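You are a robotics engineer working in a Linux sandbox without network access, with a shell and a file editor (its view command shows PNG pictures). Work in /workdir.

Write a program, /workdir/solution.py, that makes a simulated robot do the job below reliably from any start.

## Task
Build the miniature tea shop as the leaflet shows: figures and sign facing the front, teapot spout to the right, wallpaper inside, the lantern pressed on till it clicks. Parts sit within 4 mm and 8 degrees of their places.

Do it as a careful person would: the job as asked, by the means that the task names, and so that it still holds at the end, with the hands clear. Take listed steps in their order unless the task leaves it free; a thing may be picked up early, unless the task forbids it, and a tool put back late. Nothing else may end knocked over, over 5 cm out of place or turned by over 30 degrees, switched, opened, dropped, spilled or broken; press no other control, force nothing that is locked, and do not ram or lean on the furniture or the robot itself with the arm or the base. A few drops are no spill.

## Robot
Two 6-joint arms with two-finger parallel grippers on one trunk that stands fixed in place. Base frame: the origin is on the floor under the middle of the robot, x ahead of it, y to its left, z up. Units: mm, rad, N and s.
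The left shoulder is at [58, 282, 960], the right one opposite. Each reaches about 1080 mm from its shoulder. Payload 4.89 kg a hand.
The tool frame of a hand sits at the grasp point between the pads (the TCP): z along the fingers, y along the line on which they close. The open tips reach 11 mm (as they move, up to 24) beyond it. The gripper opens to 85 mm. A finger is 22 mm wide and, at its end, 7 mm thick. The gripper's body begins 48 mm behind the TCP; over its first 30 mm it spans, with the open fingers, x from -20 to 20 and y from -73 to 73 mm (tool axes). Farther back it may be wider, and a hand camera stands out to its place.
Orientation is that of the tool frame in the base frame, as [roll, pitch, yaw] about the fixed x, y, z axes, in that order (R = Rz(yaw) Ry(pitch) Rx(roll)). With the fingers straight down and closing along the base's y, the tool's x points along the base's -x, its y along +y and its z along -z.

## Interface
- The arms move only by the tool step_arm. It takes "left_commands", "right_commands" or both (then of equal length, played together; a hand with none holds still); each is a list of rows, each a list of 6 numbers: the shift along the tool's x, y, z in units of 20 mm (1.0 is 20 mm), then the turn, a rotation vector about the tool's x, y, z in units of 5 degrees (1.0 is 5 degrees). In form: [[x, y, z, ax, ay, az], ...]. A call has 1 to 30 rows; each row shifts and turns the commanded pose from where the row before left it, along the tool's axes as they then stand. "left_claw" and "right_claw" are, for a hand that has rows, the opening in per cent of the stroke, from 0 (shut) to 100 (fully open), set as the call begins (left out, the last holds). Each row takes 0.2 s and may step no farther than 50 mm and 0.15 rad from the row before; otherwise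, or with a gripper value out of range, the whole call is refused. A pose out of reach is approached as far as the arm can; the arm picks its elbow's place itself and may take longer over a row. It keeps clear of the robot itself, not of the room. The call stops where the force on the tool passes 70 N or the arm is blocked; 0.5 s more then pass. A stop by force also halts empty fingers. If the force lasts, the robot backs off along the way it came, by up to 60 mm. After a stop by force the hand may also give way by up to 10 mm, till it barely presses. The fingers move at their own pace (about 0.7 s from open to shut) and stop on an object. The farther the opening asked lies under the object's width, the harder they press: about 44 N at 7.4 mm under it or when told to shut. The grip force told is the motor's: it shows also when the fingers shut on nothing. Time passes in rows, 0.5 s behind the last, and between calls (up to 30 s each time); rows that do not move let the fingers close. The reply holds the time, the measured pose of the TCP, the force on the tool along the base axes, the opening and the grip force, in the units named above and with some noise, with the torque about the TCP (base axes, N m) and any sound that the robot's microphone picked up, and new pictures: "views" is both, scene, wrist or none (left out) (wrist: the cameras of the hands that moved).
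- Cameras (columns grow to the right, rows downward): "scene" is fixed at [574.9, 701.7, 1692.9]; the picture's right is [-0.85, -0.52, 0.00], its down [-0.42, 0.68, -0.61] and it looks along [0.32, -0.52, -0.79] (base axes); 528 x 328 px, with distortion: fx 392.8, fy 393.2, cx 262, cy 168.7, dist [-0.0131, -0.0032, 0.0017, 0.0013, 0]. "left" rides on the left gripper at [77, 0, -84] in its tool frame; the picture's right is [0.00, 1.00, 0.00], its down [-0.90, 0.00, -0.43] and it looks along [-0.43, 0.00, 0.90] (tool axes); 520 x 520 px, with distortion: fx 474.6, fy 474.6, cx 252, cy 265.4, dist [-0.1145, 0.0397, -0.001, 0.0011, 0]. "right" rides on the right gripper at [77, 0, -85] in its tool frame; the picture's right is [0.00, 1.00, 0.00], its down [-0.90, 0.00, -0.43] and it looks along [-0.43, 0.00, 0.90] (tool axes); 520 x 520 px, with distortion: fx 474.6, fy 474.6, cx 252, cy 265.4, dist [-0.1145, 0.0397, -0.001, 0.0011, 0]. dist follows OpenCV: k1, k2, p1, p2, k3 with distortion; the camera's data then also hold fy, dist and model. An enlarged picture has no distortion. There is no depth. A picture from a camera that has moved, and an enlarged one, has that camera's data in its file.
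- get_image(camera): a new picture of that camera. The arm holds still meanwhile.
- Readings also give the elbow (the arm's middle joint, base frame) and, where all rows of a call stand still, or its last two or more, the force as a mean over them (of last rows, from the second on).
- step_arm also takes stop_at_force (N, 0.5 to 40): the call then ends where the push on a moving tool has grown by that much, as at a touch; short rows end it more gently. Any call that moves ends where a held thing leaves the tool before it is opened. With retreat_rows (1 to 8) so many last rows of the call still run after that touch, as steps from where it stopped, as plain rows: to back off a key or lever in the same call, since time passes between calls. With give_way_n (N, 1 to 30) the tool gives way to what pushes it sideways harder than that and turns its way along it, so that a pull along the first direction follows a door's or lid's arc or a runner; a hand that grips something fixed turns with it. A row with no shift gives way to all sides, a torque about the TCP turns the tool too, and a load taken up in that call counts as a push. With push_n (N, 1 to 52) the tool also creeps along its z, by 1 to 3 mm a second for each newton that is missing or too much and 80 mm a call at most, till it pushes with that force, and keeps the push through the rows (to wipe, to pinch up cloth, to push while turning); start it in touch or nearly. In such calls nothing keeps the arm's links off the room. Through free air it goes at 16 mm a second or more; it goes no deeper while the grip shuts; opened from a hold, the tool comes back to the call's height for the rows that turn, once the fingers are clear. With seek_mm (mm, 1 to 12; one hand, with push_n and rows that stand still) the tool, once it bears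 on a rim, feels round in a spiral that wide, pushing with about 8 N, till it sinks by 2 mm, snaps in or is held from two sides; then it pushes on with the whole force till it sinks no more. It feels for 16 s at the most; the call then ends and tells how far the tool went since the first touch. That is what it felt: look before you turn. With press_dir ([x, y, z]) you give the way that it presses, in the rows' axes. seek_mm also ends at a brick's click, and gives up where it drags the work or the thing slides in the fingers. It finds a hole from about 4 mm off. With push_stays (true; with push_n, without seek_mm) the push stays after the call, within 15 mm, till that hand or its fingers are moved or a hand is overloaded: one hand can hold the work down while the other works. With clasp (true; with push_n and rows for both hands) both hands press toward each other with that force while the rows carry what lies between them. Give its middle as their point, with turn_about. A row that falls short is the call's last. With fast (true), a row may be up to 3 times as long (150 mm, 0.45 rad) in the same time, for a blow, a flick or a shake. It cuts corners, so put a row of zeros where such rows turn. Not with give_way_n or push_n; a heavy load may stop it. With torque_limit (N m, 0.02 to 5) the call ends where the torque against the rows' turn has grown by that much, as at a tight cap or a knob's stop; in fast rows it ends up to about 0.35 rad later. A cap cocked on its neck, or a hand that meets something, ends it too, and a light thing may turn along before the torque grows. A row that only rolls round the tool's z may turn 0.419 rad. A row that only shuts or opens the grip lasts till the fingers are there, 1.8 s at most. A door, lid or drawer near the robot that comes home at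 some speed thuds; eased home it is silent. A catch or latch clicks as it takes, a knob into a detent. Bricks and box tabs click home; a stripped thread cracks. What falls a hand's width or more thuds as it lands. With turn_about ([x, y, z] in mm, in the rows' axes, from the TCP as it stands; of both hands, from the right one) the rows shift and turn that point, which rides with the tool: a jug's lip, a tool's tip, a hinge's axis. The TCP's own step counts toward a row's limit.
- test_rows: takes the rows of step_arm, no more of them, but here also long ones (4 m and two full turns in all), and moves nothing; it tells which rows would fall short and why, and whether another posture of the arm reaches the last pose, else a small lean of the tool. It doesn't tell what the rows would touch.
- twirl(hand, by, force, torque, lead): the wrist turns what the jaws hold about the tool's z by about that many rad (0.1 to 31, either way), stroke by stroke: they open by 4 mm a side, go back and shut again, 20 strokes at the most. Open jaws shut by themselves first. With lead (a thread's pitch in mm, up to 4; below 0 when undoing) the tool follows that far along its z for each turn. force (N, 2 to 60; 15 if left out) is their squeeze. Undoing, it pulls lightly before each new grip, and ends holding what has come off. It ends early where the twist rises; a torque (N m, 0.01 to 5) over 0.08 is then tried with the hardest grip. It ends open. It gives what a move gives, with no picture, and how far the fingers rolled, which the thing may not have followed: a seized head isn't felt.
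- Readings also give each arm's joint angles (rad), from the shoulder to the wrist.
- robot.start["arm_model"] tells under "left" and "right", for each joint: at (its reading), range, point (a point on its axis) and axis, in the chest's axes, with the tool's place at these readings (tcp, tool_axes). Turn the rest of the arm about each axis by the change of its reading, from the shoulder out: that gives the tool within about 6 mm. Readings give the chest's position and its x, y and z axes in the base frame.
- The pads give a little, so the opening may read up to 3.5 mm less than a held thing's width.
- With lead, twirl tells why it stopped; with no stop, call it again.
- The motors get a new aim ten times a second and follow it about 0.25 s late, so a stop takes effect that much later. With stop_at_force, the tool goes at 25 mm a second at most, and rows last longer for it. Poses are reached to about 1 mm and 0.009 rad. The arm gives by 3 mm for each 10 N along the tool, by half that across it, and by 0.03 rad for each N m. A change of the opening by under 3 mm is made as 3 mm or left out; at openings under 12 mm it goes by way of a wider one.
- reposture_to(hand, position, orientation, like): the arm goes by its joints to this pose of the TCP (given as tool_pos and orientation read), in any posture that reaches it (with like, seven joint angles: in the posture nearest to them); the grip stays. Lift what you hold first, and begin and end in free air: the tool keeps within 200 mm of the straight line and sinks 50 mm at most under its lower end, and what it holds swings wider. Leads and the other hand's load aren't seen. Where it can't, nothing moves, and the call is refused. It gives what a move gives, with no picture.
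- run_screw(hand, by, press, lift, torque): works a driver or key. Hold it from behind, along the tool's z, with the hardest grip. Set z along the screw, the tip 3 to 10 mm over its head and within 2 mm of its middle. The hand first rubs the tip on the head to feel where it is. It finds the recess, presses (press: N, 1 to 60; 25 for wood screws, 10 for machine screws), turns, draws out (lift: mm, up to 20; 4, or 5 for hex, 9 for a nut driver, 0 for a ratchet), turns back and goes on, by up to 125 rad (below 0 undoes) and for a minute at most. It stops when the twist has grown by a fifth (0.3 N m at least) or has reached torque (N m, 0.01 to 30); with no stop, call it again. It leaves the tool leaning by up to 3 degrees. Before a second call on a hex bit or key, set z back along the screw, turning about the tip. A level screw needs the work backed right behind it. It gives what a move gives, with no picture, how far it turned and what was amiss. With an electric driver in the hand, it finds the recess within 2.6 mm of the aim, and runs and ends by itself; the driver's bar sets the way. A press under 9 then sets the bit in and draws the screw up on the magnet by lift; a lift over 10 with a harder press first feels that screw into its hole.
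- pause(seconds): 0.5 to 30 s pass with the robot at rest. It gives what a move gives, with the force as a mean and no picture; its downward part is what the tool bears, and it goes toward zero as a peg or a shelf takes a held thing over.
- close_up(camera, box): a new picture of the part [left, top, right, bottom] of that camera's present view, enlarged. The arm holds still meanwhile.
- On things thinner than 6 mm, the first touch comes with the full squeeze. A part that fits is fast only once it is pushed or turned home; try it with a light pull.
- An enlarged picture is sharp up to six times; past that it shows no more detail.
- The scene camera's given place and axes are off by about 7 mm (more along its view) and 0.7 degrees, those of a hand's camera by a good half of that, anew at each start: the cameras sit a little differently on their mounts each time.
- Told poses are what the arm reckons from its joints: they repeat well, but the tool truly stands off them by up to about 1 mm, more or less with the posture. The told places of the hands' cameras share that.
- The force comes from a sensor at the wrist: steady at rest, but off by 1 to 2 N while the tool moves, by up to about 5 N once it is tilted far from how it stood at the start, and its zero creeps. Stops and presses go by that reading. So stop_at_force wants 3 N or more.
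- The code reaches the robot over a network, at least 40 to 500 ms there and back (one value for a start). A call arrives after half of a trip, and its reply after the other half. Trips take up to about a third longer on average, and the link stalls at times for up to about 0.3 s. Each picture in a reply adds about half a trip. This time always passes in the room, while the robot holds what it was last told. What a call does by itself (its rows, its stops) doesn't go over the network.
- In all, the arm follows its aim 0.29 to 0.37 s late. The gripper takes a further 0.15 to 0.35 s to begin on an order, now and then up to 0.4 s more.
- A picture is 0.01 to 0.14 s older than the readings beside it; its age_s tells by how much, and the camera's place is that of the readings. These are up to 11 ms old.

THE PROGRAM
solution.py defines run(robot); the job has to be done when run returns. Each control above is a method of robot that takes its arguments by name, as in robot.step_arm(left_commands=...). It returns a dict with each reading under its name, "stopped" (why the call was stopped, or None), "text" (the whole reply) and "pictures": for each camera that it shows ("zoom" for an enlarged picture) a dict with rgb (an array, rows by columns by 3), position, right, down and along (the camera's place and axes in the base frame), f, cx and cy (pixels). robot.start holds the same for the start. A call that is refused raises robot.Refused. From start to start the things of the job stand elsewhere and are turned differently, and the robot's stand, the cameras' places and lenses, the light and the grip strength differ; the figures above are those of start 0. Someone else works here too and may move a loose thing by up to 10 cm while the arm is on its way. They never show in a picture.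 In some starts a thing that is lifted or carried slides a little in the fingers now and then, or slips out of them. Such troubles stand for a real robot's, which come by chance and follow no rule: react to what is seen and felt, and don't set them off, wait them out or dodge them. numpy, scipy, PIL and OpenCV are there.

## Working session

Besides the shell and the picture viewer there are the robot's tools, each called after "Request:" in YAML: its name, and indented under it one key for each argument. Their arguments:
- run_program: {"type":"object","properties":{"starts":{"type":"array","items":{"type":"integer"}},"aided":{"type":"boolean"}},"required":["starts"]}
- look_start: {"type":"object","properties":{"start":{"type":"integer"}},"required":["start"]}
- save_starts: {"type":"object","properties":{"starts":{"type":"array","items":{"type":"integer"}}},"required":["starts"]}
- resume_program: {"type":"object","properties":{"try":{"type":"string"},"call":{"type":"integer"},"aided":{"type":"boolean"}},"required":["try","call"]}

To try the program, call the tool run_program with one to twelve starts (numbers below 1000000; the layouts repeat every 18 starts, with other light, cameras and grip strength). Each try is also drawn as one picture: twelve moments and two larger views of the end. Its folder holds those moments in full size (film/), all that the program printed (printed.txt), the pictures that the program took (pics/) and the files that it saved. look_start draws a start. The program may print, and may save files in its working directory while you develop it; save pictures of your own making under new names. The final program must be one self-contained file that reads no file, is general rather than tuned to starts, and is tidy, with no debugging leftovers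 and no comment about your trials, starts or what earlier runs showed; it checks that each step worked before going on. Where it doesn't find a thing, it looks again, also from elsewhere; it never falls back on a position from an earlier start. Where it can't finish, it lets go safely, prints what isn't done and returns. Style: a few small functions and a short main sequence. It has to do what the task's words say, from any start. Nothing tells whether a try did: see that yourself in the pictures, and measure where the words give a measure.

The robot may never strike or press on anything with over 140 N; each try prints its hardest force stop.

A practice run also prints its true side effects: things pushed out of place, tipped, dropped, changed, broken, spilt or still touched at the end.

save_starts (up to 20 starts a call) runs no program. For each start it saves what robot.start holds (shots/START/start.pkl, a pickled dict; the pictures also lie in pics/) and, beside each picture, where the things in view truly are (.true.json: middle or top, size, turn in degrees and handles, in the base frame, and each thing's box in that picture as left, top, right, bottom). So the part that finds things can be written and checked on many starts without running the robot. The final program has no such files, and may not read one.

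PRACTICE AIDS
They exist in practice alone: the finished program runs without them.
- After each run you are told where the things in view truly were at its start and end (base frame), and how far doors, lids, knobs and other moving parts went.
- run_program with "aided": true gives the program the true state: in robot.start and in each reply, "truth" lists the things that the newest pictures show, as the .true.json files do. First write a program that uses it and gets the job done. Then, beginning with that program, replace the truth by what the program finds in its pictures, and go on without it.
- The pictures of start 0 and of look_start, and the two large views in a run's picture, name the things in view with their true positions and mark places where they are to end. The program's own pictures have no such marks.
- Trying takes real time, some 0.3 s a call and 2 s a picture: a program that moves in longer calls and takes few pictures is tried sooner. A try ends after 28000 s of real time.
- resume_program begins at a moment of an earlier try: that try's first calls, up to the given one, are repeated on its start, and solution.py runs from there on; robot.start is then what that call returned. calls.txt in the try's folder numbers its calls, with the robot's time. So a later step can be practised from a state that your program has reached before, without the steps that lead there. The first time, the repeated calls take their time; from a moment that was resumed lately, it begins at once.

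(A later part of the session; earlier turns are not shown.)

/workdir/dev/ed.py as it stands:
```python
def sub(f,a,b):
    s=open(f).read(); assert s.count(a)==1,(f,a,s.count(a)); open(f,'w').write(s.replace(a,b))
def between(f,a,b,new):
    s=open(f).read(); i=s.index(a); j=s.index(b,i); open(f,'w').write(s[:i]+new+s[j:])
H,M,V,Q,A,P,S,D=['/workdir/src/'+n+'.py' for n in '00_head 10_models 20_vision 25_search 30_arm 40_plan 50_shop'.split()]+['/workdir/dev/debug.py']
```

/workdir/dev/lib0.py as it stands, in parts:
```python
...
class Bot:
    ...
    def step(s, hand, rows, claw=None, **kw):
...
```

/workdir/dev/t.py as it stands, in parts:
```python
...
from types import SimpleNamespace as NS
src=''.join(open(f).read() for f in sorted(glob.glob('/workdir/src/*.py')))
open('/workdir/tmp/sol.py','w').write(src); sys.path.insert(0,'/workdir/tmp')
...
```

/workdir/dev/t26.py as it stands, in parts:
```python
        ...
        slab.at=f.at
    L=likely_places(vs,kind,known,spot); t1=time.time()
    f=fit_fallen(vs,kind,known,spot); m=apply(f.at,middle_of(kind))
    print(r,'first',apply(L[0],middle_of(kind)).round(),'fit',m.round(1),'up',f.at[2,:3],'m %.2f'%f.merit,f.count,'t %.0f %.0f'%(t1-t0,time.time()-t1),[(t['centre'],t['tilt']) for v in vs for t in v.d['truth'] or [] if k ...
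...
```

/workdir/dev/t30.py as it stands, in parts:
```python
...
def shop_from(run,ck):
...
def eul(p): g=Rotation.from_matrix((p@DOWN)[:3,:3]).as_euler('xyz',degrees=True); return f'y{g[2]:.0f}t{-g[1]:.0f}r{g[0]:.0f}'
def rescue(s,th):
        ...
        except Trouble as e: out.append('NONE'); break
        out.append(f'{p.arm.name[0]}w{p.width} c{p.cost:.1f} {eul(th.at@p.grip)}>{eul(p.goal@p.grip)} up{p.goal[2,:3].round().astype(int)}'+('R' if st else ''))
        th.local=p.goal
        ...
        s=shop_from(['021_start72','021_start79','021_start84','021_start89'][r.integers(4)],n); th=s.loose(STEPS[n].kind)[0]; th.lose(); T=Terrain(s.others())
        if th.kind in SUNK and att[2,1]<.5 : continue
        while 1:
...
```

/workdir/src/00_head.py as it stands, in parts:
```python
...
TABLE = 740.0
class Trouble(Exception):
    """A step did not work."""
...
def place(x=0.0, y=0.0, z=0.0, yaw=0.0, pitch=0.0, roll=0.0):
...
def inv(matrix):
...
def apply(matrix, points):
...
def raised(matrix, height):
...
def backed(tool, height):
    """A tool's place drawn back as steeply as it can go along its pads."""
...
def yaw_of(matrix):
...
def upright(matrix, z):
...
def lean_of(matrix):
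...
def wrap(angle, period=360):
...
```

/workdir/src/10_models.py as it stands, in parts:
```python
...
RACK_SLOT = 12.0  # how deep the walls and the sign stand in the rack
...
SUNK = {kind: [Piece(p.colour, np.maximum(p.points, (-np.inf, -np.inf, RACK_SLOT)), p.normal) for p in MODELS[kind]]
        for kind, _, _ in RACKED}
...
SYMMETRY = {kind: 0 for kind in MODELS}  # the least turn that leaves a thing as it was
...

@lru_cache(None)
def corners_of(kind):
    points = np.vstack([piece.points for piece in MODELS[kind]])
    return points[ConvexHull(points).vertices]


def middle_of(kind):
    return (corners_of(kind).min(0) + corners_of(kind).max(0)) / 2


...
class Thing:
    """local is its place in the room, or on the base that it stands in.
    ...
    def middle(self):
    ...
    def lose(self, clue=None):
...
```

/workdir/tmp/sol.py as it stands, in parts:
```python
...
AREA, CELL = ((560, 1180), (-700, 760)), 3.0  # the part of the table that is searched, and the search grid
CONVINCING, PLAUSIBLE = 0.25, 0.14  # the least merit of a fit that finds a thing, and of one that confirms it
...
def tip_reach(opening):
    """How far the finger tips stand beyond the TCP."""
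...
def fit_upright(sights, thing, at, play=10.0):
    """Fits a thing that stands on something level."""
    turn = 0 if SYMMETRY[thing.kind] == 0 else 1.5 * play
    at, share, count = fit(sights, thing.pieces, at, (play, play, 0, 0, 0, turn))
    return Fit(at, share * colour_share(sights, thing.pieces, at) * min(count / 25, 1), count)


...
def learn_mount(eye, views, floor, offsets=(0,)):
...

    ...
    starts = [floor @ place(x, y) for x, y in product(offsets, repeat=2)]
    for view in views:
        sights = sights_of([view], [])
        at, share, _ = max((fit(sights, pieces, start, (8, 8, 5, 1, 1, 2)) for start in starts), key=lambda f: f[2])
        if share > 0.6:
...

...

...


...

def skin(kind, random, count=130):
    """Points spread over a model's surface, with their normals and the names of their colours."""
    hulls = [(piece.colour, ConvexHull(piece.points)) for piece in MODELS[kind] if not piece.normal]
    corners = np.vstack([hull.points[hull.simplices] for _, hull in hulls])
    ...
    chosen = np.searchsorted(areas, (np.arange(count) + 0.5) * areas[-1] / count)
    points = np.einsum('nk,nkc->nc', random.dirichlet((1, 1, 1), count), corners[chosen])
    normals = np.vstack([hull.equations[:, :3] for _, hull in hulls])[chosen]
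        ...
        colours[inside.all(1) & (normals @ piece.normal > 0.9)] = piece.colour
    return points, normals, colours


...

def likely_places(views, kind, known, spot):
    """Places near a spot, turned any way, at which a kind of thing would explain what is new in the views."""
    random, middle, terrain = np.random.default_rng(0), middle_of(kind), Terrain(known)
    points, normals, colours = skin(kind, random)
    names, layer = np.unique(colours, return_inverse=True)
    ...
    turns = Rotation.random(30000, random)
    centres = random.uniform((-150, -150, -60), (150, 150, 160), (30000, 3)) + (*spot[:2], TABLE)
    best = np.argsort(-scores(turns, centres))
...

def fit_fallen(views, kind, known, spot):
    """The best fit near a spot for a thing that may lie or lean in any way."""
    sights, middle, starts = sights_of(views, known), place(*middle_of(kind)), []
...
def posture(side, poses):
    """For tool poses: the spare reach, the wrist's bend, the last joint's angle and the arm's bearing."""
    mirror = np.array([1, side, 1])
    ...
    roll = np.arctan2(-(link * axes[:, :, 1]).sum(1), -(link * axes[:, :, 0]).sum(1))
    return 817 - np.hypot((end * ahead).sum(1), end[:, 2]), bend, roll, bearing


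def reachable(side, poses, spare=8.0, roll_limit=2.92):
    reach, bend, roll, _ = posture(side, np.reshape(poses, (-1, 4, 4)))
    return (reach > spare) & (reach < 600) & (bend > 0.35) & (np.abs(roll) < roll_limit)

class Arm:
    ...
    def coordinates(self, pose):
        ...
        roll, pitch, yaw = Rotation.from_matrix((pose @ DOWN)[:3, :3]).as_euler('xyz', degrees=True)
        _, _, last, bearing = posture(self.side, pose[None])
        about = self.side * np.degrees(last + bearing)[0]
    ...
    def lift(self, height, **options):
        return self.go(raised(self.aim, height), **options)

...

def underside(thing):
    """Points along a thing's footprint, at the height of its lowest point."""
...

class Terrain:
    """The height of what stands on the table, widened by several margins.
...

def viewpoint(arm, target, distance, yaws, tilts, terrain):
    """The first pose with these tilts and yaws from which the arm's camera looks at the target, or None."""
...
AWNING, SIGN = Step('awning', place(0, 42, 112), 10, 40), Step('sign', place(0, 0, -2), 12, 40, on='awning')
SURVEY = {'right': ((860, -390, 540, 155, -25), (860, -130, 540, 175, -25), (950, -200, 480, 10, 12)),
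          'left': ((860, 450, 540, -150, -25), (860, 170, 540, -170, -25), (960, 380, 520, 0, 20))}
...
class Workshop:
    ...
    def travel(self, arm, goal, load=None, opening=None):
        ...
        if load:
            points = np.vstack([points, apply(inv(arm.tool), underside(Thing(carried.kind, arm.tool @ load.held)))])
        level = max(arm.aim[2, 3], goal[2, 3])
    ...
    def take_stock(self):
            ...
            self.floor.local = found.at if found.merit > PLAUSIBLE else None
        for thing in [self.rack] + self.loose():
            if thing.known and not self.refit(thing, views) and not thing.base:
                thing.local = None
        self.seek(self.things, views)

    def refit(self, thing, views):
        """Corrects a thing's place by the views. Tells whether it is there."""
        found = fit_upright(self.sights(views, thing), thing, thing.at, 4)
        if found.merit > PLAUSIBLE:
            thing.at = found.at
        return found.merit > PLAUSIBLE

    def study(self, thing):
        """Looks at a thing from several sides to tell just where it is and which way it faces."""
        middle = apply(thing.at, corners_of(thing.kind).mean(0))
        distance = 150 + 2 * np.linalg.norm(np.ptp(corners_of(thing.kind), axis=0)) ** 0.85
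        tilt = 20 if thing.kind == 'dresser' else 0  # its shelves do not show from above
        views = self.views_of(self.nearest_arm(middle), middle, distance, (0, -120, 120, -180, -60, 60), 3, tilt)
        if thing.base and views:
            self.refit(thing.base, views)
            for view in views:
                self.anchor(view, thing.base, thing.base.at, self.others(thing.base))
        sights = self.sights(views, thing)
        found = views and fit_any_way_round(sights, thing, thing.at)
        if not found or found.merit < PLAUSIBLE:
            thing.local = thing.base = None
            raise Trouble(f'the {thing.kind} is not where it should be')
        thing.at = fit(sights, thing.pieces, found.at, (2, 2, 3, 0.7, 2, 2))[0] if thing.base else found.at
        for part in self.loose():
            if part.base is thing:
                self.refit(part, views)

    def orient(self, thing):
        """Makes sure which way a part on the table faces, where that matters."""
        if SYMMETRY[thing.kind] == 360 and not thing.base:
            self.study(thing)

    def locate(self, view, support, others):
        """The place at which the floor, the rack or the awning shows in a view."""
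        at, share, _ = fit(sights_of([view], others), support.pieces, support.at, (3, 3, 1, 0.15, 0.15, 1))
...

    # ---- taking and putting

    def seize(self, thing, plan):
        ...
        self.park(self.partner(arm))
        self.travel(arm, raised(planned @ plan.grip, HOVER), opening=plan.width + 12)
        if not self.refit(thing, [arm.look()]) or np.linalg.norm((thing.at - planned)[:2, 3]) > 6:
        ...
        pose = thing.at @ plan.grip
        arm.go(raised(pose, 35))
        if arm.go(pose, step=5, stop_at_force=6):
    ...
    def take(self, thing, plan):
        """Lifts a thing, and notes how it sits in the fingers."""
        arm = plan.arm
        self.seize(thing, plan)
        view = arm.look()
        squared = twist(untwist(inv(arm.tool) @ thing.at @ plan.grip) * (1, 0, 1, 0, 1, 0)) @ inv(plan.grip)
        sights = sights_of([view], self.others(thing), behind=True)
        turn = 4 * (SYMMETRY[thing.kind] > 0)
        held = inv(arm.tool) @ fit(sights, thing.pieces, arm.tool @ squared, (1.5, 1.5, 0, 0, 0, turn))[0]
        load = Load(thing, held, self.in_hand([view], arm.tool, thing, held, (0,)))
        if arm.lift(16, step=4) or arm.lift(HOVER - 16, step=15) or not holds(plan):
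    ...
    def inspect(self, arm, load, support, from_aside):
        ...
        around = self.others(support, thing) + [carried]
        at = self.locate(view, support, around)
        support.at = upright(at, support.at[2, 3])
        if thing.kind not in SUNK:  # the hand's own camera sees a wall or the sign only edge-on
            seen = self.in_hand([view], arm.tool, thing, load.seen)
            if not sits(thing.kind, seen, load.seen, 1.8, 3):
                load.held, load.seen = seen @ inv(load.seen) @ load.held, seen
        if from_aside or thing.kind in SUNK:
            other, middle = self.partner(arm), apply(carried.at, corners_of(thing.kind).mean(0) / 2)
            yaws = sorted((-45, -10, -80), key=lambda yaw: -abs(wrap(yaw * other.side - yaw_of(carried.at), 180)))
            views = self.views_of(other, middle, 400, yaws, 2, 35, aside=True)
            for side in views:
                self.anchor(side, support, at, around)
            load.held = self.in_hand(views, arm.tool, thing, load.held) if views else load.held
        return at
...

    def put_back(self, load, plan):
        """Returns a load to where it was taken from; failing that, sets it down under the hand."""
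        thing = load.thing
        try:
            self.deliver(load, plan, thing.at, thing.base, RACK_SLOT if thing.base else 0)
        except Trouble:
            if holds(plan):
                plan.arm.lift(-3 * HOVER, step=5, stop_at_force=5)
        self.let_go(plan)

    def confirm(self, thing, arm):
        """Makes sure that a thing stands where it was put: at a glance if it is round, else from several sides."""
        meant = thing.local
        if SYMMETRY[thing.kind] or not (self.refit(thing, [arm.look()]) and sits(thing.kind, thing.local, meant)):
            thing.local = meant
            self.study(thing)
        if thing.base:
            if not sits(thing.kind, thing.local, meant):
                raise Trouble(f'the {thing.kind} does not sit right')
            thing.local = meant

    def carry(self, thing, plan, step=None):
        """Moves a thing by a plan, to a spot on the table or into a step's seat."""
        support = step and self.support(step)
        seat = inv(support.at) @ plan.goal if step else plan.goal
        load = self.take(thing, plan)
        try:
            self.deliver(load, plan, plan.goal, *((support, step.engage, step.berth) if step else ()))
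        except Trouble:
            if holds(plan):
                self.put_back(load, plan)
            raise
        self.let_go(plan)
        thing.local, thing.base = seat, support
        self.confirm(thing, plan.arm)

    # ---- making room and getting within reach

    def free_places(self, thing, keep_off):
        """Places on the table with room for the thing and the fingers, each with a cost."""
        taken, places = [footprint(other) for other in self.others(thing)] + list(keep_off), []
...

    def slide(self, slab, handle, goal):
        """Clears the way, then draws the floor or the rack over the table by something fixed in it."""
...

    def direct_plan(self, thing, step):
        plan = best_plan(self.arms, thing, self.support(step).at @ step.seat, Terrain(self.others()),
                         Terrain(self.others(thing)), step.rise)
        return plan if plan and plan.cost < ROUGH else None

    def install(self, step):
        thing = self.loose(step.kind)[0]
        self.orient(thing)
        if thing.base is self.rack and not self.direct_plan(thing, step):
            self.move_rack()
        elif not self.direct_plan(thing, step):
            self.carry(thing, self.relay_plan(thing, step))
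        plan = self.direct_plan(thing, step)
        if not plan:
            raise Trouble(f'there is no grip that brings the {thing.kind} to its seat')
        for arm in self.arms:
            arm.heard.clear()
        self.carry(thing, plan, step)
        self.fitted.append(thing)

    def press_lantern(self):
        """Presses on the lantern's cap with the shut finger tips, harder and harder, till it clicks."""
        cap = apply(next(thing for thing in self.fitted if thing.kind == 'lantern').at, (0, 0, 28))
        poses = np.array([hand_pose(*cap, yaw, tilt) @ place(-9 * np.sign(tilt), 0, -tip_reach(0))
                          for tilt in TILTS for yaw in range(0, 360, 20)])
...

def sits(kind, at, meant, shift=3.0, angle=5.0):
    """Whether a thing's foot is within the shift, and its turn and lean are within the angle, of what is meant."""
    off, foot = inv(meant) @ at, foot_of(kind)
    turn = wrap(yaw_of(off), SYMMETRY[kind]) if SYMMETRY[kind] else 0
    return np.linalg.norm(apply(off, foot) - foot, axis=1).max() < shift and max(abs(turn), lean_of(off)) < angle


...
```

```bash
cd /workdir/dev; cat >> ed.py <<'EOF'
import glob
def _find(a):
    fs=[f for f in sorted(glob.glob('/workdir/src/*.py')) for _ in range(open(f).read().count(a))]
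    if len(fs)!=1: print('EDIT FAILED',len(fs),repr(a[:90])); return None
    return fs[0]
def rep(a,b):
    f=_find(a)
    if f: sub(f,a,b)
def span(a,b,new):
    f=_find(a)
    if f: between(f,a,b,new)
EOF
python - <<'EOF'
from ed import *
R='/workdir/src/45_rescue.py'
rep('''    """Fits a thing that stands on something level."""
    turn = 0 if SYMMETRY[thing.kind] == 0 else 1.5 * play
    at, share, count = fit(sights, thing.pieces, at, (play, play, 0, 0, 0, turn))
    return Fit(at, share * colour_share(sights, thing.pieces, at) * min(count / 25, 1), count)''',
'''    """Fits a thing that may have been shifted and turned, but neither raised nor tilted."""
    turn = 0 if SYMMETRY[thing.kind] == 0 else 1.5 * play
    at, share, count = fit(sights, thing.pieces, at, (play, play, 0, 0, 0, turn), upright(at, at[2, 3]))
    colours = 0.5 if thing.fallen else colour_share(sights, thing.pieces, at)  # they differ with the light on a face
    return Fit(at, share * colours * min(count / 25, 1), count)''')
rep('''def skin(kind, random, count=130):
    """Points spread over a model's surface, with their normals and the names of their colours."""
''','''@lru_cache(None)
def skin(kind, count):
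    """Points spread over a model's surface, their normals, the names of their colours, and the area of each."""
''')
rep("random.dirichlet((1, 1, 1), count)","np.random.default_rng(0).dirichlet((1, 1, 1), count)")
rep("    return points, normals, colours\n","    return points, normals, colours, areas[-1] / count / 2\n")
rep("points, normals, colours = skin(kind, random)","points, normals, colours, _ = skin(kind, 130)")
rep('''def likely_places(views, kind, known, spot):
    """Places near a spot, turned any way, at which a kind of thing would explain what is new in the views."""''',
'''def likely_places(views, kind, known, area):
    """Places in an area, turned any way, at which a kind of thing would explain what is new in the views."""''')
rep("random.uniform((-150, -150, -60), (150, 150, 160), (30000, 3)) + (*spot[:2], TABLE)","random.uniform(*np.vstack([area, (TABLE - 60, TABLE + 160)]).T, (30000, 3))")
rep('''def fit_fallen(views, kind, known, spot):
    """The best fit near a spot for a thing that may lie or lean in any way."""''','''def fit_fallen(views, kind, known, area):
    """The best fit in an area for a thing that may lie or lean in any way."""''')
rep("likely_places(views, kind, known, spot):\n        for flip","likely_places(views, kind, known, area):\n        for flip")
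rep('''the last joint's angle and the arm's bearing."""''','''the last joint's angle, the bearing, the wrist's height."""''')
rep("bend, roll, bearing\n","bend, roll, bearing, end[:, 2] + 960\n")
rep('''    reach, bend, roll, _ = posture(side, np.reshape(poses, (-1, 4, 4)))
    return (reach > spare) & (reach < 600) & (bend > 0.35) & (np.abs(roll) < roll_limit)''','''    reach, bend, roll, _, height = posture(side, np.reshape(poses, (-1, 4, 4)))
    return (reach > spare) & (reach < 600) & (bend > 0.35) & (np.abs(roll) < roll_limit) & (height > TABLE + 115)''')
rep("_, _, last, bearing = posture","_, _, last, bearing, _ = posture")
rep("return self.go(raised(self.aim, height), **options)","return self.go(backed(self.aim, height), **options)")
span('def underside(thing):','class Terrain:','''@lru_cache(None)
def cage(kind):
    """Points on the edges of the box round a kind of thing."""
    ends = np.array([corners_of(kind).min(0), corners_of(kind).max(0)])
    grid = np.array(list(product(*(np.linspace(a, b, int((b - a) / 8) + 2) for a, b in ends.T))))
    return grid[(grid[:, None] == ends).sum((1, 2)) >= 2]


''')
open(R,'w').write('''# ---------------------------------------------------------------- picking up what has fallen

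BOXES = {'dresser': (52, 24, 73), 'counter': (110, 32, 31), 'long wall': (260, 8, 126), 'short wall': (68, 8, 126),
         'sign': (90, 5, 44), 'awning': (276, 52, 10)}
SLOTS = {'long wall': [(0, 60)], 'short wall': [(x, 60) for x in (-60, 0, 60)], 'sign': [(-70, 0), (70, 0), (0, 60)]}
ATTITUDES = ([place()], [place(pitch=90), place(pitch=-90)], [place(roll=90), place(roll=-90)])


@lru_cache(None)
def free_grips(kind):
    """Like grips, but from all round the thing."""
    hold = HOLDS[kind][0]
    pairs = [(hold.width, [(0, 0, hold.z)], [place(yaw=yaw) for yaw in range(0, 180, 10)], (hold.depth, 5, 3))]
    if kind in BOXES:
        pairs, size = [], np.array(BOXES[kind])
        for axis, frame in enumerate((place(yaw=90), place(), place(roll=90))):
            offsets = (size / 2 - 14).clip(0) * (np.arange(3) != axis)
            spots = sorted(set(product(*np.outer(offsets, (-1, 0, 1)) + [[0], [0], [size[2] / 2]])))
            pairs += [(size[axis], spots, [frame], (12, 8, 5.5, 4, 2.5, 1, -0.5, -2, -3.5))] * int(size[axis] < 75)
    result = []
    for width, spots, frames, depths in pairs:
        turns = np.array([frame @ hand_pose(0, 0, 0, yaw, tilt) for frame in frames for yaw in ALONG
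                          for tilt in range(0, 360, 15)])
        poses = [place(*spot) @ turns @ place(z=depth - tip_reach(width)) for spot in spots for depth in depths]
        costs = [np.linalg.norm(spot - middle_of(kind)) / 100 for spot in spots for _ in depths]
        result.append((width, np.vstack(poses), np.repeat(costs, len(turns))))
    return result


def contact_costs(kind, poses, width):
    """The less of a thing the pads touch the higher; infinite where it would meet another part of the hand."""
    points, _, _, area = skin(kind, 6000)
    x, y, z = ((points - poses[:, None, :3, 3]) @ poses[:, :3, :3]).transpose(2, 0, 1)
    behind = tip_reach(width) - z
    inside = (np.abs(x) < 11) & (behind > 0)
    touched = area * np.minimum(*((inside & (side * y > width / 2 - 1.5)).sum(1) for side in (-1, 1)))
    clash = (behind > np.where(np.abs(x) < 24, 45, 90)) & (np.abs(x) < 105) | inside & (np.abs(y) > width / 2 + 1.5)
    return np.where(clash.any(1) | (touched < 35), np.inf, 100 / touched.clip(1))


def slant_costs(poses):
    """The hand should point down, with its camera on the upper side and its pads upright."""
    camera, roll, down = poses[:, 2, 0], poses[:, 2, 1], -poses[:, 2, 2]
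    costs = np.where(camera > 0, 2, 4) * camera ** 2 + 4 * roll ** 2
    return np.where((down > 0.45) & (np.abs(roll) < 0.7), costs, np.inf)


def pickups(arms, thing, terrain):
    """For each arm and width: the grips that it has room for on a fallen thing, and their costs."""
    result = []
    for arm, (width, poses, costs) in product(arms, free_grips(thing.kind)):
        costs = costs + slant_costs(thing.at @ poses)
        able = costs < np.inf
        costs[able] += terrain.costs(arm, thing.at @ poses[able], (width, width + 12))
        able = costs < np.inf
        result.append((arm, width, poses[able], costs[able] + contact_costs(thing.kind, poses[able], width)))
    return result


def turning_plan(options, goals, terrain):
    """The cheapest way to put a thing at one of the goals, which have the same side up, by the pickups; or None."""
    plans = []
    for arm, width, poses, costs in options if len(goals) else []:
        costs = costs + slant_costs(goals[0] @ poses) + 199 * np.abs((goals[0] @ poses)[:, 2, 1])
        chosen = [i for i in np.argsort(costs)[:40] if costs[i] < 20]
        for rank, goal in enumerate(goals if chosen else []):
            total = costs[chosen] + terrain.costs(arm, goal @ poses[chosen], (width, width + 8)) + rank / len(goals)
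            plans.append(Plan(total.min(), arm, width, poses[chosen][total.argmin()], goal))
    return min((plan for plan in plans if plan.cost < np.inf), key=lambda plan: plan.cost, default=None)


def resting(kind, attitude):
    """A thing in that attitude, set on the origin."""
    corners = apply(attitude, corners_of(kind))
    return place(*-(corners.min(0) + corners.max(0))[:2] / 2, -corners[:, 2].min()) @ attitude


''')
rep("apply(inv(arm.tool), underside(Thing(carried.kind, arm.tool @ load.held)))","apply(load.held, cage(carried.kind))")
span('''        for thing in [self.rack] + self.loose():
            if thing.known and not self.refit''','''    def refit(self''','''        for thing in [self.rack] + self.loose():
            if thing.fallen:
                thing.lose(thing.middle)
            elif thing.known and not self.refit(thing, views) and not thing.base:
                thing.lose()
        self.seek([self.floor, self.rack], views)
        for thing in self.loose():
            if thing.clue is not None:
                self.hunt(thing)
        detect(views, [thing for thing in self.loose() if not thing.known], self.others())
        for thing in self.loose():
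            if not thing.known:
                thing.lose(Thing(thing.kind, fit_fallen(views, thing.kind, self.others(), AREA).at).middle)
                self.hunt(thing)
        self.seek(self.things, views)

    def hunt(self, thing):
        """Looks round its clue for a thing that may have fallen over, first widely and then from close by."""
        spot, views = np.r_[thing.clue[:2], TABLE + 30], []
        for distance, scope in ((360, 160), (viewing_distance(thing.kind), 60)):
            views += self.views_of(self.nearest_arm(spot), spot, distance, (0, -120, 120, -180, -60, 60), 4)
            found = fit_fallen(views, thing.kind, self.others(thing), np.add.outer(spot[:2], (-scope, scope)))
            thing.local, thing.clue = found.at, None
            spot = thing.middle
        if found.merit < PLAUSIBLE:
            return thing.lose()
        levels = [(self.support(step), step.seat[2, 3]) for step in STEPS if step.kind == thing.kind]
        for base, level in levels + [(self.rack, -RACK_SLOT)] * (thing.kind in SUNK) + [(None, TABLE)]:
            local = inv(base.at) @ found.at if base else found.at
            if (lean_of(local) < (3 if thing.kind in SUNK else 8) and abs(local[2, 3] - level) < 3
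                    and (not base or distance_to(footprint(base), spot) < 0)):
                thing.local, thing.base = upright(local, level), base

''')
rep('''        middle = apply(thing.at, corners_of(thing.kind).mean(0))
        distance = 150 + 2 * np.linalg.norm(np.ptp(corners_of(thing.kind), axis=0)) ** 0.85
''','''        middle, distance = apply(thing.at, corners_of(thing.kind).mean(0)), viewing_distance(thing.kind)
''')
rep('def viewpoint(arm','''def viewing_distance(kind):
    return 150 + 2 * np.linalg.norm(np.ptp(corners_of(kind), axis=0)) ** 0.85


def viewpoint(arm''')
rep('''            for view in views:
                self.anchor(view, thing.base, thing.base.at, self.others(thing.base))
''','''            views = self.anchored(views, thing.base, thing.base.at, self.others(thing.base))
''')
rep("            thing.local = thing.base = None\n","            thing.lose(middle if thing.base else None)\n")
rep('''        """Makes sure which way a part on the table faces, where that matters."""
        if SYMMETRY[thing.kind] == 360 and not thing.base:
            self.study(thing)''','''        """Makes sure that a part stands upright, and which way it faces where that matters."""
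        for _ in range(4):
            if thing.fallen:
                self.carry(thing, *self.rescue_plan(thing))
        if thing.fallen:
            raise Trouble(f'the {thing.kind} does not stay upright')
        if SYMMETRY[thing.kind] and thing.base is not self.rack:
            self.study(thing)''')
span('''        """The place at which the floor, the rack or the awning shows in a view."""''','''    # ---- taking and putting''','''        """The place at which the floor, the rack or the awning shows in a view, or None."""
        at, share, _ = fit(sights_of([view], others), support.pieces, support.at, (3, 3, 1, 0.15, 0.15, 1))
        return at if share > 0.45 else None

    def anchored(self, views, support, at, others):
        """Those views that show the support, with their cameras shifted so that it shows at the given place."""
        result = []
        for view in views:
            shown = self.locate(view, support, others)
            if shown is not None:
                view.told = at @ inv(shown) @ view.told
                result.append(view)
        return result

''')
rep("raised(planned @ plan.grip, HOVER), opening","backed(planned @ plan.grip, HOVER), opening")
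rep("arm.go(raised(pose, 35))","arm.go(backed(pose, 35))")
rep('''        turn = 4 * (SYMMETRY[thing.kind] > 0)
        held = inv(arm.tool) @ fit(sights, thing.pieces, arm.tool @ squared, (1.5, 1.5, 0, 0, 0, turn))[0]
''','''        freedom = np.array([1.5, 1.5, 0, 0, 0, 4 * (SYMMETRY[thing.kind] > 0)]) * (not thing.fallen)
        held = inv(arm.tool) @ fit(sights, thing.pieces, arm.tool @ squared, freedom)[0]
''')
rep('''        at = self.locate(view, support, around)
        support.at = upright(at, support.at[2, 3])
        if thing.kind not in SUNK:  # the hand's own camera sees a wall or the sign only edge-on
''','''        at = self.locate(view, support, around)
        if at is None:
            raise Trouble(f'the {support.kind} is not where it was')
        support.at = upright(at, support.at[2, 3])
        if thing.kind not in SUNK or arm.opening > 12:  # else the hand's own camera sees it only edge-on
''')
rep("yaw * other.side - yaw_of(carried.at), 180)","yaw * other.side - yaw_of(arm.tool), 180)")
rep('''            views = self.views_of(other, middle, 400, yaws, 2, 35, aside=True)
            for side in views:
                self.anchor(side, support, at, around)
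''','''            views = self.anchored(self.views_of(other, middle, 400, yaws, 2, 35, aside=True), support, at, around)
''')
span('''    def put_back(self''','''    # ---- making room and getting''','''    def put_back(self, load, plan):
        """Returns a load to where it was taken from; failing that, sets it down under the hand."""
        thing, arm = load.thing, plan.arm
        try:
            self.deliver(load, plan, thing.at, thing.base, RACK_SLOT if thing.base else 0)
        except Trouble:
            if still_holds(plan):
                arm.lift(-3 * HOVER, step=5, stop_at_force=5)
            thing.lose(arm.tool[:3, 3])
        self.let_go(plan)

    def confirm(self, thing, arm):
        """Makes sure that a thing stands where it was put: at a glance if it is round, else from several sides."""
        meant = thing.local
        if lean_of(meant) > 45 or thing.base is self.rack:
            thing.lose(thing.middle)
            self.hunt(thing)
            if not thing.known:
                raise Trouble(f'the {thing.kind} is not where it was put')
            return
        if SYMMETRY[thing.kind] or not (self.refit(thing, [arm.look()]) and sits(thing.kind, thing.local, meant)):
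            thing.local = meant
            self.study(thing)
        if thing.base:
            if not sits(thing.kind, thing.local, meant):
                thing.lose(thing.middle)
                raise Trouble(f'the {thing.kind} does not sit right')
            thing.local = meant

    def carry(self, thing, plan, step=None):
        """Moves a thing by a plan, to a spot on the table or into a step's seat."""
        support, load = step and self.support(step), None
        seat = inv(support.at) @ plan.goal if step else plan.goal
        self.seize(thing, plan)
        try:
            load = self.take(thing, plan)
            self.deliver(load, plan, plan.goal, *((support, step.engage, step.berth) if step else ()))
        except Trouble:
            if still_holds(plan) and load:
                self.put_back(load, plan)
            else:
                thing.lose(plan.arm.tool[:3, 3])
                self.let_go(plan)
            raise
        self.let_go(plan)
        thing.local, thing.base = seat, support
        self.confirm(thing, plan.arm)

''')
rep('''        arm = plan.arm
        self.seize(thing, plan)
        view = arm.look()
''','''        arm, view = plan.arm, plan.arm.look()
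''')
rep('''        """Lifts a thing, and notes''','''        """Lifts a seized thing, and notes''')
rep('''    def slide(self, slab, handle, goal):''','''    def rescue_plan(self, thing):
        """A plan that stands a fallen thing up or brings it nearer to that; and its step, if that ends in the rack."""
        kind, terrain, taken = thing.kind, Terrain(self.others(thing)), list(map(footprint, self.others(thing)))
        options, low, high = pickups(self.arms, thing, terrain), self.table.min(0), self.table.max(0)

        def unhandiness(spot):
            room = min(90, 70 - distance_to(self.table, spot), *(distance_to(other, spot) for other in taken))
            beyond = max(0, np.linalg.norm(self.nearest_arm(spot).base - spot) - 760)
            return beyond / 100 + np.linalg.norm(spot - thing.middle[:2]) / 400 - room / 25

        grid = np.array(list(product(np.arange(low[0], high[0], 25), np.arange(low[1], high[1], 25))))
        spots = sorted((spot for spot in grid if distance_to(self.table, spot) < -15), key=unhandiness)[:12]
        for upward in (0, 2, 1) if abs(thing.at[2, 0]) > 0.7 else (0, 1, 2):
            for attitude in ATTITUDES[upward]:
                racked = kind in SLOTS and upward < 2
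                stands = ([self.rack.at @ place(x, y, 0, yaw) for x, y in SLOTS[kind] for yaw in ALONG] if racked
                          else [place(*spot, TABLE, yaw) for spot in spots for yaw in range(0, 360, 30)])
                goals = np.array(stands) @ resting(kind, attitude)
                goals = raised(goals[terrain.depths(goals, cage(kind))[2] < 1], -RACK_SLOT * racked)
                plan = turning_plan(options, goals, terrain)
                if plan:
                    return plan, Step(kind, None, RACK_SLOT, on='rack') if racked else None
        raise Trouble(f'there is no way to pick the {kind} up')

    def slide(self, slab, handle, goal):''')
span('''    def direct_plan(self''','''    def press_lantern''','''    def direct_plan(self, thing, step):
        after = Terrain(self.others(thing))
        plan = best_plan(self.arms, thing, self.support(step).at @ step.seat,
                         after if thing.fallen else Terrain(self.others()), after, step.rise)
        return plan if plan and plan.cost < ROUGH else None

    def install(self, step):
        thing, support = self.loose(step.kind)[0], self.support(step)
        if not (thing.fallen and thing.kind in SUNK and lean_of(thing.at) < 35 and self.direct_plan(thing, step)):
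            self.orient(thing)
        if not (thing.base is support and sits(thing.kind, thing.local, step.seat)):
            if thing.base is self.rack and not self.direct_plan(thing, step):
                self.move_rack()
            elif not self.direct_plan(thing, step):
                self.carry(thing, self.relay_plan(thing, step))
            plan = self.direct_plan(thing, step)
            if not plan:
                raise Trouble(f'there is no grip that brings the {thing.kind} to its seat')
            for arm in self.arms:
                arm.heard.clear()
            self.carry(thing, plan, step)
        self.fitted.append(thing)

''')
rep('''def sits(kind''','''def still_holds(plan):
    plan.arm.send([STILL])
    return holds(plan)


def sits(kind''')
rep('''    turn = wrap(yaw_of(off), SYMMETRY[kind]) if SYMMETRY[kind] else 0
''','''    turn = wrap(yaw_of(off), SYMMETRY[kind]) if SYMMETRY[kind] else 0
    off = off @ place(yaw=turn - yaw_of(off))
''')
rep("SURVEY = {","STEPS = FURNISHINGS + WALLS + [AWNING, SIGN]\nSURVEY = {")
sub('/workdir/dev/t26.py',"likely_places(vs,kind,known,spot)","likely_places(vs,kind,known,np.add.outer(spot,(-160,160)))")
sub('/workdir/dev/t26.py',"fit_fallen(vs,kind,known,spot)","fit_fallen(vs,kind,known,np.add.outer(spot,(-160,160)))")
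EOF
python t30.py 0 0 1 2 3 4 16 17 19
```

```text
urn [0 1 0] [ 946. -281.] rw30 c0.4 y39t-0r0>y90t-0r0 up[0 1 0] | rw30 c3.0 y90t30r0>y-90t-60r0 up[0 0 1] 1s
urn [-1  0  0] [ 788. -299.] rw30 c3.1 y-135t30r0>y120t-60r0 up[0 0 1] 0s
urn [ 0  0 -1] [960. -50.] rw30 c3.0 y26t30r0>y-90t-60r0 up[-1  0  0] | lw30 c3.0 y90t-60r-0>y0t30r0 up[0 0 1] 0s
cat [0 1 0] [ 893. -226.] rw36 c3.2 y30t30r0>y-90t-60r0 up[0 0 1] 0s
cat [-1  0  0] [723. 304.] lw36 c5.2 y15t-29r-12>y20t60r-0 up[0 0 1] 0s
cat [ 0  0 -1] [ 780. -196.] NONE 0s
dresser [0 1 0] [ 729. -294.] rw52 c2.9 y-124t30r0>y90t-60r0 up[0 0 1] 0s
dresser [-1  0  0] [ 772. -219.] rw24 c2.9 y29t30r0>y-90t-60r0 up[0 0 1] 1s
dresser [ 0  0 -1] [ 882. -160.] rw24 c2.6 y-21t30r0>y90t-60r0 up[1 0 0] | rw24 c2.6 y-90t-60r-0>y-90t30r0 up[0 0 1] 2s
counter [0 1 0] [964.  27.] lw31 c2.7 y-16t30r-0>y90t-60r0 up[-1  0  0] | rw32 c3.7 y0t-60r0>y0t30r0 up[0 0 1] 2s
counter [-1  0  0] [964.  42.] lw31 c3.3 y3t45r0>y-150t-45r0 up[ 0 -1  0] | lw31 c2.8 y30t30r-0>y120t-60r0 up[-1  0  0] | lw32 c3.4 y-150t-60r0>y30t30r-0 up[0 0 1] 2s
counter [ 0  0 -1] [ 960. -220.] NONE 0s
cake [0 1 0] [ 980. -282.] rw26 c0.6 y-139t-15r0>y-90t-15r-0 up[0 1 0] | rw26 c3.0 y-90t-60r-0>y-90t30r0 up[0 0 1] 1s
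cake [-1  0  0] [ 820. -126.] rw26 c0.3 y-71t0r0>y0t0r0 up[-1  0  0] | rw26 c0.3 y0t0r0>y0t0r0 up[-1  0  0] | rw26 c0.3 y0t0r0>y0t0r0 up[-1  0  0] | rw26 c0.3 y0t0r0>y0t0r0 up[-1  0  0] 1s
cake [ 0  0 -1] [ 959. -272.] rw26 c3.0 y84t30r0>y-90t-60r0 up[-1  0  0] | rw26 c3.0 y90t-60r-0>y0t30r0 up[0 0 1] 0s
short wall [0 1 0] [969. -35.] NONE 0s
short wall [0 1 0] [924. 118.] lw68 c1.8 y116t-15r0>y90t-15r0 up[0 1 0] | rw68 c0.7 y90t-0r0>y90t-0r0 up[0 1 0] | rw68 c0.7 y90t-0r0>y90t-0r0 up[0 1 0] | rw68 c0.7 y90t-0r0>y90t-0r0 up[0 1 0] 2s
sign [0 1 0] [927.  22.] lw44 c2.9 y-152t-15r0>y60t-15r-0 up[0 1 0] | rw44 c0.9 y60t0r-0>y0t-0r-0 up[0 1 0] | rw44 c0.9 y0t-0r-0>y0t-0r-0 up[0 1 0] | rw44 c0.9 y0t-0r-0>y0t-0r-0 up[0 1 0] 2s
```

```bash
cd /workdir/dev; python - <<'EOF'
from t30 import *
s=shop_from('021_start79',17); th=s.loose('short wall')[0]; th.lose(); T=Terrain(s.others())
th.local=place(720,-150,TABLE,90)@resting(th.kind,place(roll=90))
for arm,w,poses,costs in pickups(s.arms,th,T):
    print(arm.name,w,len(poses),np.isfinite(costs).sum(),sorted({eul(th.at@p) for p in poses[np.isfinite(costs)]}), sorted({eul(th.at@p) for p in poses}))
w,poses,c=free_grips('short wall')[0]
ok=np.isfinite(slant_costs(th.at@poses)); P=poses[ok]; d=T.depths(th.at@P,np.vstack([hand_points(68),hand_points(80)]))[0]; cc=contact_costs('short wall',P,68)
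for p,a,b in zip(P,d,cc):
    if eul(th.at@p) in('y0t30r0','y0t30r-0','y-0t30r0','y180t30r0','y-180t30r0','y180t30r-0','y-180t30r-0') and p[2,3]>95: print(eul(th.at@p),p[:3,3],round(a,1),round(b,1))
print(s.rack.at[:2,3],yaw_of(s.rack.at))
EOF
```

```text
right 68 43 37 ['y-0t-15r-0', 'y-0t-30r-0', 'y-0t0r-0', 'y-0t15r-0', 'y0t30r-0', 'y180t-15r0', 'y180t-30r0'] ['y-0t-15r-0', 'y-0t-30r-0', 'y-0t0r-0', 'y-0t15r-0', 'y0t30r-0', 'y180t-15r0', 'y180t-30r0']
right 8 0 0 [] []
left 68 60 52 ['y-0t-15r-0', 'y-0t0r-0', 'y-0t15r-0', 'y0t30r-0', 'y180t-0r0', 'y180t-15r0', 'y180t-30r0', 'y180t15r0'] ['y-0t-15r-0', 'y-0t0r-0', 'y-0t15r-0', 'y0t30r-0', 'y180t-0r0', 'y180t-15r0', 'y180t-30r0', 'y180t15r0']
left 8 0 0 [] []
y180t30r0 [  0.     3.96 114.29] 11.9 0.4
y0t30r-0 [  0.     3.96 109.71] 11.9 0.4
y180t30r0 [  0.     7.42 116.29] 8.4 0.4
y0t30r-0 [  0.     7.42 107.71] 8.4 0.4
y180t30r0 [  0.     9.59 117.54] 6.3 0.4
y0t30r-0 [  0.     9.59 106.46] 6.3 0.4
y180t30r0 [  0.    10.89 118.29] 5.0 0.5
y0t30r-0 [  0.    10.89 105.71] 5.0 0.5
y180t30r0 [  0.    12.19 119.04] 3.7 0.5
y0t30r-0 [  0.    12.19 104.96] 3.7 0.6
y180t30r0 [  0.    13.49 119.79] 2.4 0.6
y0t30r-0 [  0.    13.49 104.21] 2.4 0.7
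y180t30r0 [  0.    14.78 120.54] 1.1 0.7
y0t30r-0 [  0.    14.78 103.46] 1.1 0.8
y180t30r0 [  0.    16.08 121.29] -0.2 0.9
y0t30r-0 [  0.    16.08 102.71] -0.2 1.0
y180t30r0 [  0.    17.38 122.04] -1.5 1.4
y0t30r-0 [  0.    17.38 101.96] -1.5 1.3
[876.07 401.01] -90.00362773081643
```

```bash
cd /workdir/dev; python - <<'EOF'
from ed import *
rep("'counter': (110, 32, 31)","'counter': (110, 30, 31)")
rep('''    pairs = [(hold.width, [(0, 0, hold.z)], [place(yaw=yaw) for yaw in range(0, 180, 10)], (hold.depth, 5, 3))]''',
'''    pairs = [(hold.width, [(0, 0, hold.z)], [place(yaw=yaw) for yaw in range(0, 180, 10)],
              [(x, z) for x in (0, -7, 7) for z in (hold.depth, 3.5)])]''')
rep('''            pairs += [(size[axis], spots, [frame], (12, 8, 5.5, 4, 2.5, 1, -0.5, -2, -3.5))] * int(size[axis] < 75)''',
'''            if size[axis] < 75:
                pairs.append((size[axis], spots, [frame], [(0, z) for z in (14, 9, *np.arange(6, -5, -0.8))]))''')
rep("for width, spots, frames, depths in pairs:","for width, spots, frames, tips in pairs:")
rep('''place(z=depth - tip_reach(width)) for spot in spots for depth in depths]
        costs = [np.linalg.norm(spot - middle_of(kind)) / 100 for spot in spots for _ in depths]''','''place(x, 0, z - tip_reach(width)) for spot in spots for x, z in tips]
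        costs = [np.linalg.norm(spot - middle_of(kind)) / 100 + abs(x) / 10 for spot in spots for x, _ in tips]''')
rep('''            beyond = max(0, np.linalg.norm(self.nearest_arm(spot).base - spot) - 760)
            return beyond / 100''','''            arm = self.nearest_arm(self.rack.at[:2, 3] if kind in SLOTS else spot)
            return max(0, np.linalg.norm(arm.base - spot) - 760) / 50''')
rep('''        at = self.locate(view, support, around)
        if at is None:''','''        at = support.at if support is self.rack else self.locate(view, support, around)
        if at is None:''')
sub('/workdir/dev/t30.py',"if th.kind in SUNK and att[2,1]<.5 : continue","if th.kind in SUNK and att[2,2]<-.5 or att[2,2]<-.5 and th.kind in ROLLING+('bush','lamp post'): continue")
sub('/workdir/dev/t30.py',"+('R' if st else ''))","+('R' if st else '')); out[-1]=out[-1].replace('-0','0').replace('r0','')")
EOF
python t30.py 1 3 4 5 6 7 12 13 14 16 16 17 17 19 19
```

```text
counter [0 1 0] [ 971. -180.] rw31 c2.7 y-18t30>y90t-60 up[-1  0  0] | rw30 c3.0 y0t-60>y0t30 up[0 0 1] 3s
counter [-1  0  0] [748. 381.] lw30 c3.1 y6t30>y90t-60 up[0 0 1] 1s
counter [ 0  0 -1] [ 955. -272.] rw30 c2.7 y10t30>y-120t-60 up[-1  0  0] | rw30 c2.7 y60t-60>y0t30 up[0 0 1] 3s
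cake [0 1 0] [924. 114.] lw26 c0.6 y-176t-15>y90t-15 up[0 1 0] | lw26 c3.7 y90t30>y90t-60 up[0 0 1] 1s
cake [-1  0  0] [729. 285.] lw26 c3.7 y66t-15>y180t-15 up[-1  0  0] | rw26 c0.3 y0t0>y0t0 up[-1  0  0] | rw26 c0.3 y0t0>y0t0 up[-1  0  0] | rw26 c0.3 y0t0>y0t0 up[-1  0  0] 3s
cake [ 0  0 -1] [ 916. -166.] rw26 c3.4 y109t30>y-90t-60 up[-1  0  0] | rw26 c3.8 y-90t30>y-90t-60 up[0 0 1] 1s
teapot [0 1 0] [930.  28.] NONE 0s
teapot [-1  0  0] [ 928. -115.] rw24 c2.1 y-103t-15>y-150t-15 up[-1  0  0] | rw24 c4.8 y-150t30>y60t-60 up[0 0 1] 1s
stool [0 1 0] [ 869. -289.] rw26 c0.5 y-28t0>y90t0 up[0 1 0] | rw26 c3.2 y-90t-60>y-90t30 up[0 0 1] 1s
stool [-1  0  0] [750. 225.] lw26 c1.4 y76t0>y0t0 up[-1  0  0] | rw26 c0.5 y0t0>y0t0 up[-1  0  0] | rw26 c0.5 y0t0>y0t0 up[-1  0  0] | rw26 c0.5 y0t0>y0t0 up[-1  0  0] 3s
stool [ 0  0 -1] [ 929. -256.] rw26 c3.0 y117t-60>y-150t30 up[1 0 0] | rw26 c0.5 y30t0>y0t0 up[1 0 0] | rw26 c0.5 y0t0>y0t0 up[1 0 0] | rw26 c0.5 y0t0>y0t0 up[1 0 0] 2s
table [0 1 0] [888. -36.] rw44 c4.0 y-9t30>y90t-60 up[0 0 1] 0s
table [-1  0  0] [864.  15.] rw44 c4.1 y143t28r-23>y-70t-60 up[0 0 1] 0s
table [ 0  0 -1] [923. -61.] NONE 0s
lamp post [0 1 0] [ 720. -251.] NONE 0s
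lamp post [-1  0  0] [ 916. -236.] NONE 0s
bush [0 1 0] [891.   0.] lw34 c0.9 y121t-15>y60t-15 up[0 1 0] | rw34 c3.9 y-120t30>y90t-60 up[0 0 1] 1s
bush [-1  0  0] [946. 192.] lw34 c0.9 y131t-15>y90t-15 up[-1  0  0] | rw34 c4.5 y90t-45>y0t45 up[0 0 1] 1s
lantern [0 1 0] [ 777. -219.] rw28 c4.2 y163t30>y90t-60 up[0 0 1] 0s
lantern [-1  0  0] [968. 256.] NONE 0s
lantern [ 0  0 -1] [908. 118.] rw28 c3.5 y60t30>y-90t-60 up[ 0 -1  0] | rw28 c4.2 y-90t30>y-90t-60 up[0 0 1] 1s
short wall [0 1 0] [943. 105.] lw68 c4.5 y-89t30>y158t-60 up[0 0 1]R 0s
short wall [-1  0  0] [969. 172.] NONE 0s
short wall [0 1 0] [934.  96.] lw68 c0.8 y-75t0>y90t0 up[0 1 0] | rw68 c0.7 y90t0>y90t0 up[0 1 0] | rw68 c0.7 y90t0>y90t0 up[0 1 0] | rw68 c0.7 y90t0>y90t0 up[0 1 0] 3s
short wall [-1  0  0] [734. 291.] lw8 c3.7 y146t30>y-96t-60 up[0 0 1]R 1s
short wall [0 1 0] [763. 370.] NONE 0s
short wall [-1  0  0] [771. 222.] lw8 c0.8 y-5t0>y68t0 up[-1  0  0]R | lw8 c0.6 y-112t-15>y-112t-15 up[-1  0  0]R | lw8 c0.6 y-112t-15>y-112t-15 up[-1  0  0]R | lw8 c0.6 y-112t-15>y-112t-15 up[-1  0  0]R 2s
short wall [0 1 0] [998.  45.] NONE 0s
short wall [-1  0  0] [1000.  283.] lw8 c3.1 y45t30>y-96t-60 up[0 0 1]R 0s
sign [0 1 0] [684. 440.] lw44 c0.9 y30t0>y0t0 up[0 1 0] | lw44 c0.9 y0t0>y0t0 up[0 1 0] | lw44 c0.9 y0t0>y0t0 up[0 1 0] | lw44 c0.9 y0t0>y0t0 up[0 1 0] 2s
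sign [-1  0  0] [683. 414.] lw5 c2.8 y58t-60>y69t30 up[0 0 1]R 1s
sign [0 1 0] [960. 176.] lw44 c2.2 y-133t0>y0t0 up[0 1 0] | lw44 c0.9 y0t0>y0t0 up[0 1 0] | lw44 c0.9 y0t0>y0t0 up[0 1 0] | lw44 c0.9 y0t0>y0t0 up[0 1 0] 1s
sign [-1  0  0] [798. 406.] lw5 c2.8 y137t-60>y77t30 up[0 0 1]R 1s
```

```bash
cd /workdir/dev; python - <<'EOF'
from ed import *
span('''    hold = HOLDS[kind][0]
    pairs = ''','''    if kind in BOXES:''','''    pairs = [(width, [(0, 0, z)], [place(yaw=yaw) for yaw in range(0, 180, 10)], list(product((0, -7, 7), (7, 3.5))))
             for width, z in [(HOLDS[kind][0].width, HOLDS[kind][0].z)] + SECOND_HOLDS.get(kind, [])]
''')
rep("ATTITUDES = ([place()], [place(pitch=90), place(pitch=-90)], [place(roll=90), place(roll=-90)])",
"SECOND_HOLDS = {'table': [(28, 5)], 'lamp post': [(11, 45)], 'rabbit': [(30, 9)], 'cat': [(30, 9)], 'frog': [(30, 9)]}\nLYING = (place(pitch=90), place(pitch=-90), place(roll=90), place(roll=-90))")
span('''    def rescue_plan(self, thing):''','''    def slide(self, slab''','''    def rests(self, thing, terrain):
        """Groups of places where a fallen thing could be put down, the upright first; and if they are in the rack."""
        kind, taken = thing.kind, [footprint(other) for other in self.others(thing)]

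        def unhandiness(spot):
            room = min(90, 70 - distance_to(self.table, spot), *(distance_to(other, spot) for other in taken))
            arm = self.nearest_arm(self.rack.at[:2, 3] if kind in SLOTS else spot)
            return (max(0, np.linalg.norm(arm.base - spot) - 760) / 50 + np.linalg.norm(spot - thing.middle[:2]) / 400
                    - room / 25)

        grid = np.array(list(product(*(np.arange(*ends, 25) for ends in AREA))))
        spots = sorted((spot for spot in grid if distance_to(self.table, spot) < -15), key=unhandiness)[:12]
        for attitude, yaws in [(place(), range(0, 360, 30))] + list(product(LYING, ([90], [270], [0], [180]))):
            racked = kind in SLOTS and abs(attitude[2, 1]) < 0.5
            stands = [self.rack.at @ place(x, y, 0, yaw) for x, y in SLOTS[kind] for yaw in yaws if yaw in ALONG
                      ] if racked else [place(*spot, TABLE, yaw) for spot in spots for yaw in yaws]
            goals = np.reshape(stands, (-1, 4, 4)) @ resting(kind, attitude)
            yield raised(goals[terrain.depths(goals, cage(kind))[2] < 1], -RACK_SLOT * racked), racked

    def rescue_plan(self, thing):
        """The first of the fewest moves that stand a fallen thing up: its plan, and its step if that ends in the rack."""
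        terrain = Terrain(self.others(thing))
        rests, routes = dict(enumerate(self.rests(thing, terrain))), [(thing.at, None)]
        for at, first in routes:
            options = pickups(self.arms, Thing(thing.kind, at), terrain)
            for number, (goals, racked) in list(rests.items()):
                plan = turning_plan(options, goals, terrain)
                if plan:
                    move = first or (plan, Step(thing.kind, None, RACK_SLOT, on='rack') if racked else None)
                    if number == 0:
                        return move
                    routes.append((plan.goal, move))
                    del rests[number]
        raise Trouble(f'there is no way to stand the {thing.kind} up')

''')
EOF
python t30.py 1 3 4 6 7 12 14 16 16 17 17 19 19
```

```text
counter [0 1 0] [ 971. -180.] rw31 c2.9 y-18t30>y0t-60 up[-1  0  0] | rw30 c2.7 y-90t-60>y0t30 up[0 0 1] 5s
counter [-1  0  0] [748. 381.] lw30 c3.1 y6t30>y90t-60 up[0 0 1] 1s
counter [ 0  0 -1] [ 955. -272.] rw30 c2.7 y10t30>y-90t-60 up[-1  0  0] | rw30 c2.7 y90t-60>y0t30 up[0 0 1] 4s
cake [0 1 0] [924. 114.] lw26 c0.6 y-176t-15>y0t-15 up[0 1 0] | lw26 c3.7 y0t30>y90t-60 up[0 0 1] 1s
cake [-1  0  0] [729. 285.] lw26 c4.0 y66t-15>y-90t-15 up[-1  0  0] | lw26 c3.7 y-90t30>y-150t-60 up[0 0 1] 1s
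cake [ 0  0 -1] [ 916. -166.] rw26 c3.4 y109t30>y-90t-60 up[-1  0  0] | rw26 c3.0 y90t-60>y0t30 up[0 0 1] 1s
stool [0 1 0] [930.  28.] NONE 1s
stool [-1  0  0] [ 928. -116.] NONE 1s
stool [ 0  0 -1] [ 857. -283.] rw26 c4.1 y62t30>y90t-60 up[-1  0  0] | rw26 c3.2 y-90t-60>y30t30 up[0 0 1] 1s
table [0 1 0] [737. 299.] rw44 c3.4 y118t29r-12>y100t-60 up[0 0 1] 1s
table [-1  0  0] [ 902. -186.] rw44 c3.8 y-26t28r-23>y-130t-60 up[0 0 1] 1s
table [ 0  0 -1] [940. 142.] lw28 c5.6 y-158t-45>y0t45 up[ 0 -1  0] | rw44 c5.0 y-164t26r-34>y-60t-60 up[0 0 1] 1s
lamp post [0 1 0] [ 844. -125.] rw11 c3.1 y89t30>y90t-60 up[0 0 1] 1s
lamp post [-1  0  0] [912.  39.] rw11 c3.1 y31t30>y-120t-60 up[0 0 1] 0s
lantern [0 1 0] [ 777. -219.] rw28 c4.2 y163t30>y90t-60 up[0 0 1] 0s
lantern [-1  0  0] [968. 256.] NONE 0s
lantern [ 0  0 -1] [908. 118.] rw28 c3.5 y60t30>y-90t-60 up[ 0 -1  0] | rw28 c4.2 y-90t30>y-90t-60 up[0 0 1] 1s
short wall [0 1 0] [943. 105.] lw68 c4.5 y-89t30>y158t-60 up[0 0 1]R 0s
short wall [-1  0  0] [969. 172.] NONE 0s
short wall [0 1 0] [934.  96.] lw68 c0.8 y-75t0>y0t0 up[0 1 0] | lw68 c5.1 y180t-30>y0t60 up[0 0 1]R 1s
short wall [-1  0  0] [734. 291.] lw8 c3.7 y146t30>y-96t-60 up[0 0 1]R 1s
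short wall [0 1 0] [763. 370.] NONE 0s
short wall [-1  0  0] [771. 222.] lw8 c1.2 y-5t0>y-112t0 up[-1  0  0]R | lw8 c3.0 y68t30>y-112t-60 up[0 0 1]R 1s
short wall [0 1 0] [998.  45.] NONE 0s
short wall [-1  0  0] [1000.  283.] lw8 c3.1 y45t30>y-96t-60 up[0 0 1]R 0s
sign [0 1 0] [684. 440.] NONE 1s
sign [-1  0  0] [683. 414.] lw5 c2.8 y58t-60>y69t30 up[0 0 1]R 1s
sign [0 1 0] [960. 176.] NONE 1s
sign [-1  0  0] [798. 406.] lw5 c2.8 y137t-60>y77t30 up[0 0 1]R 1s
```

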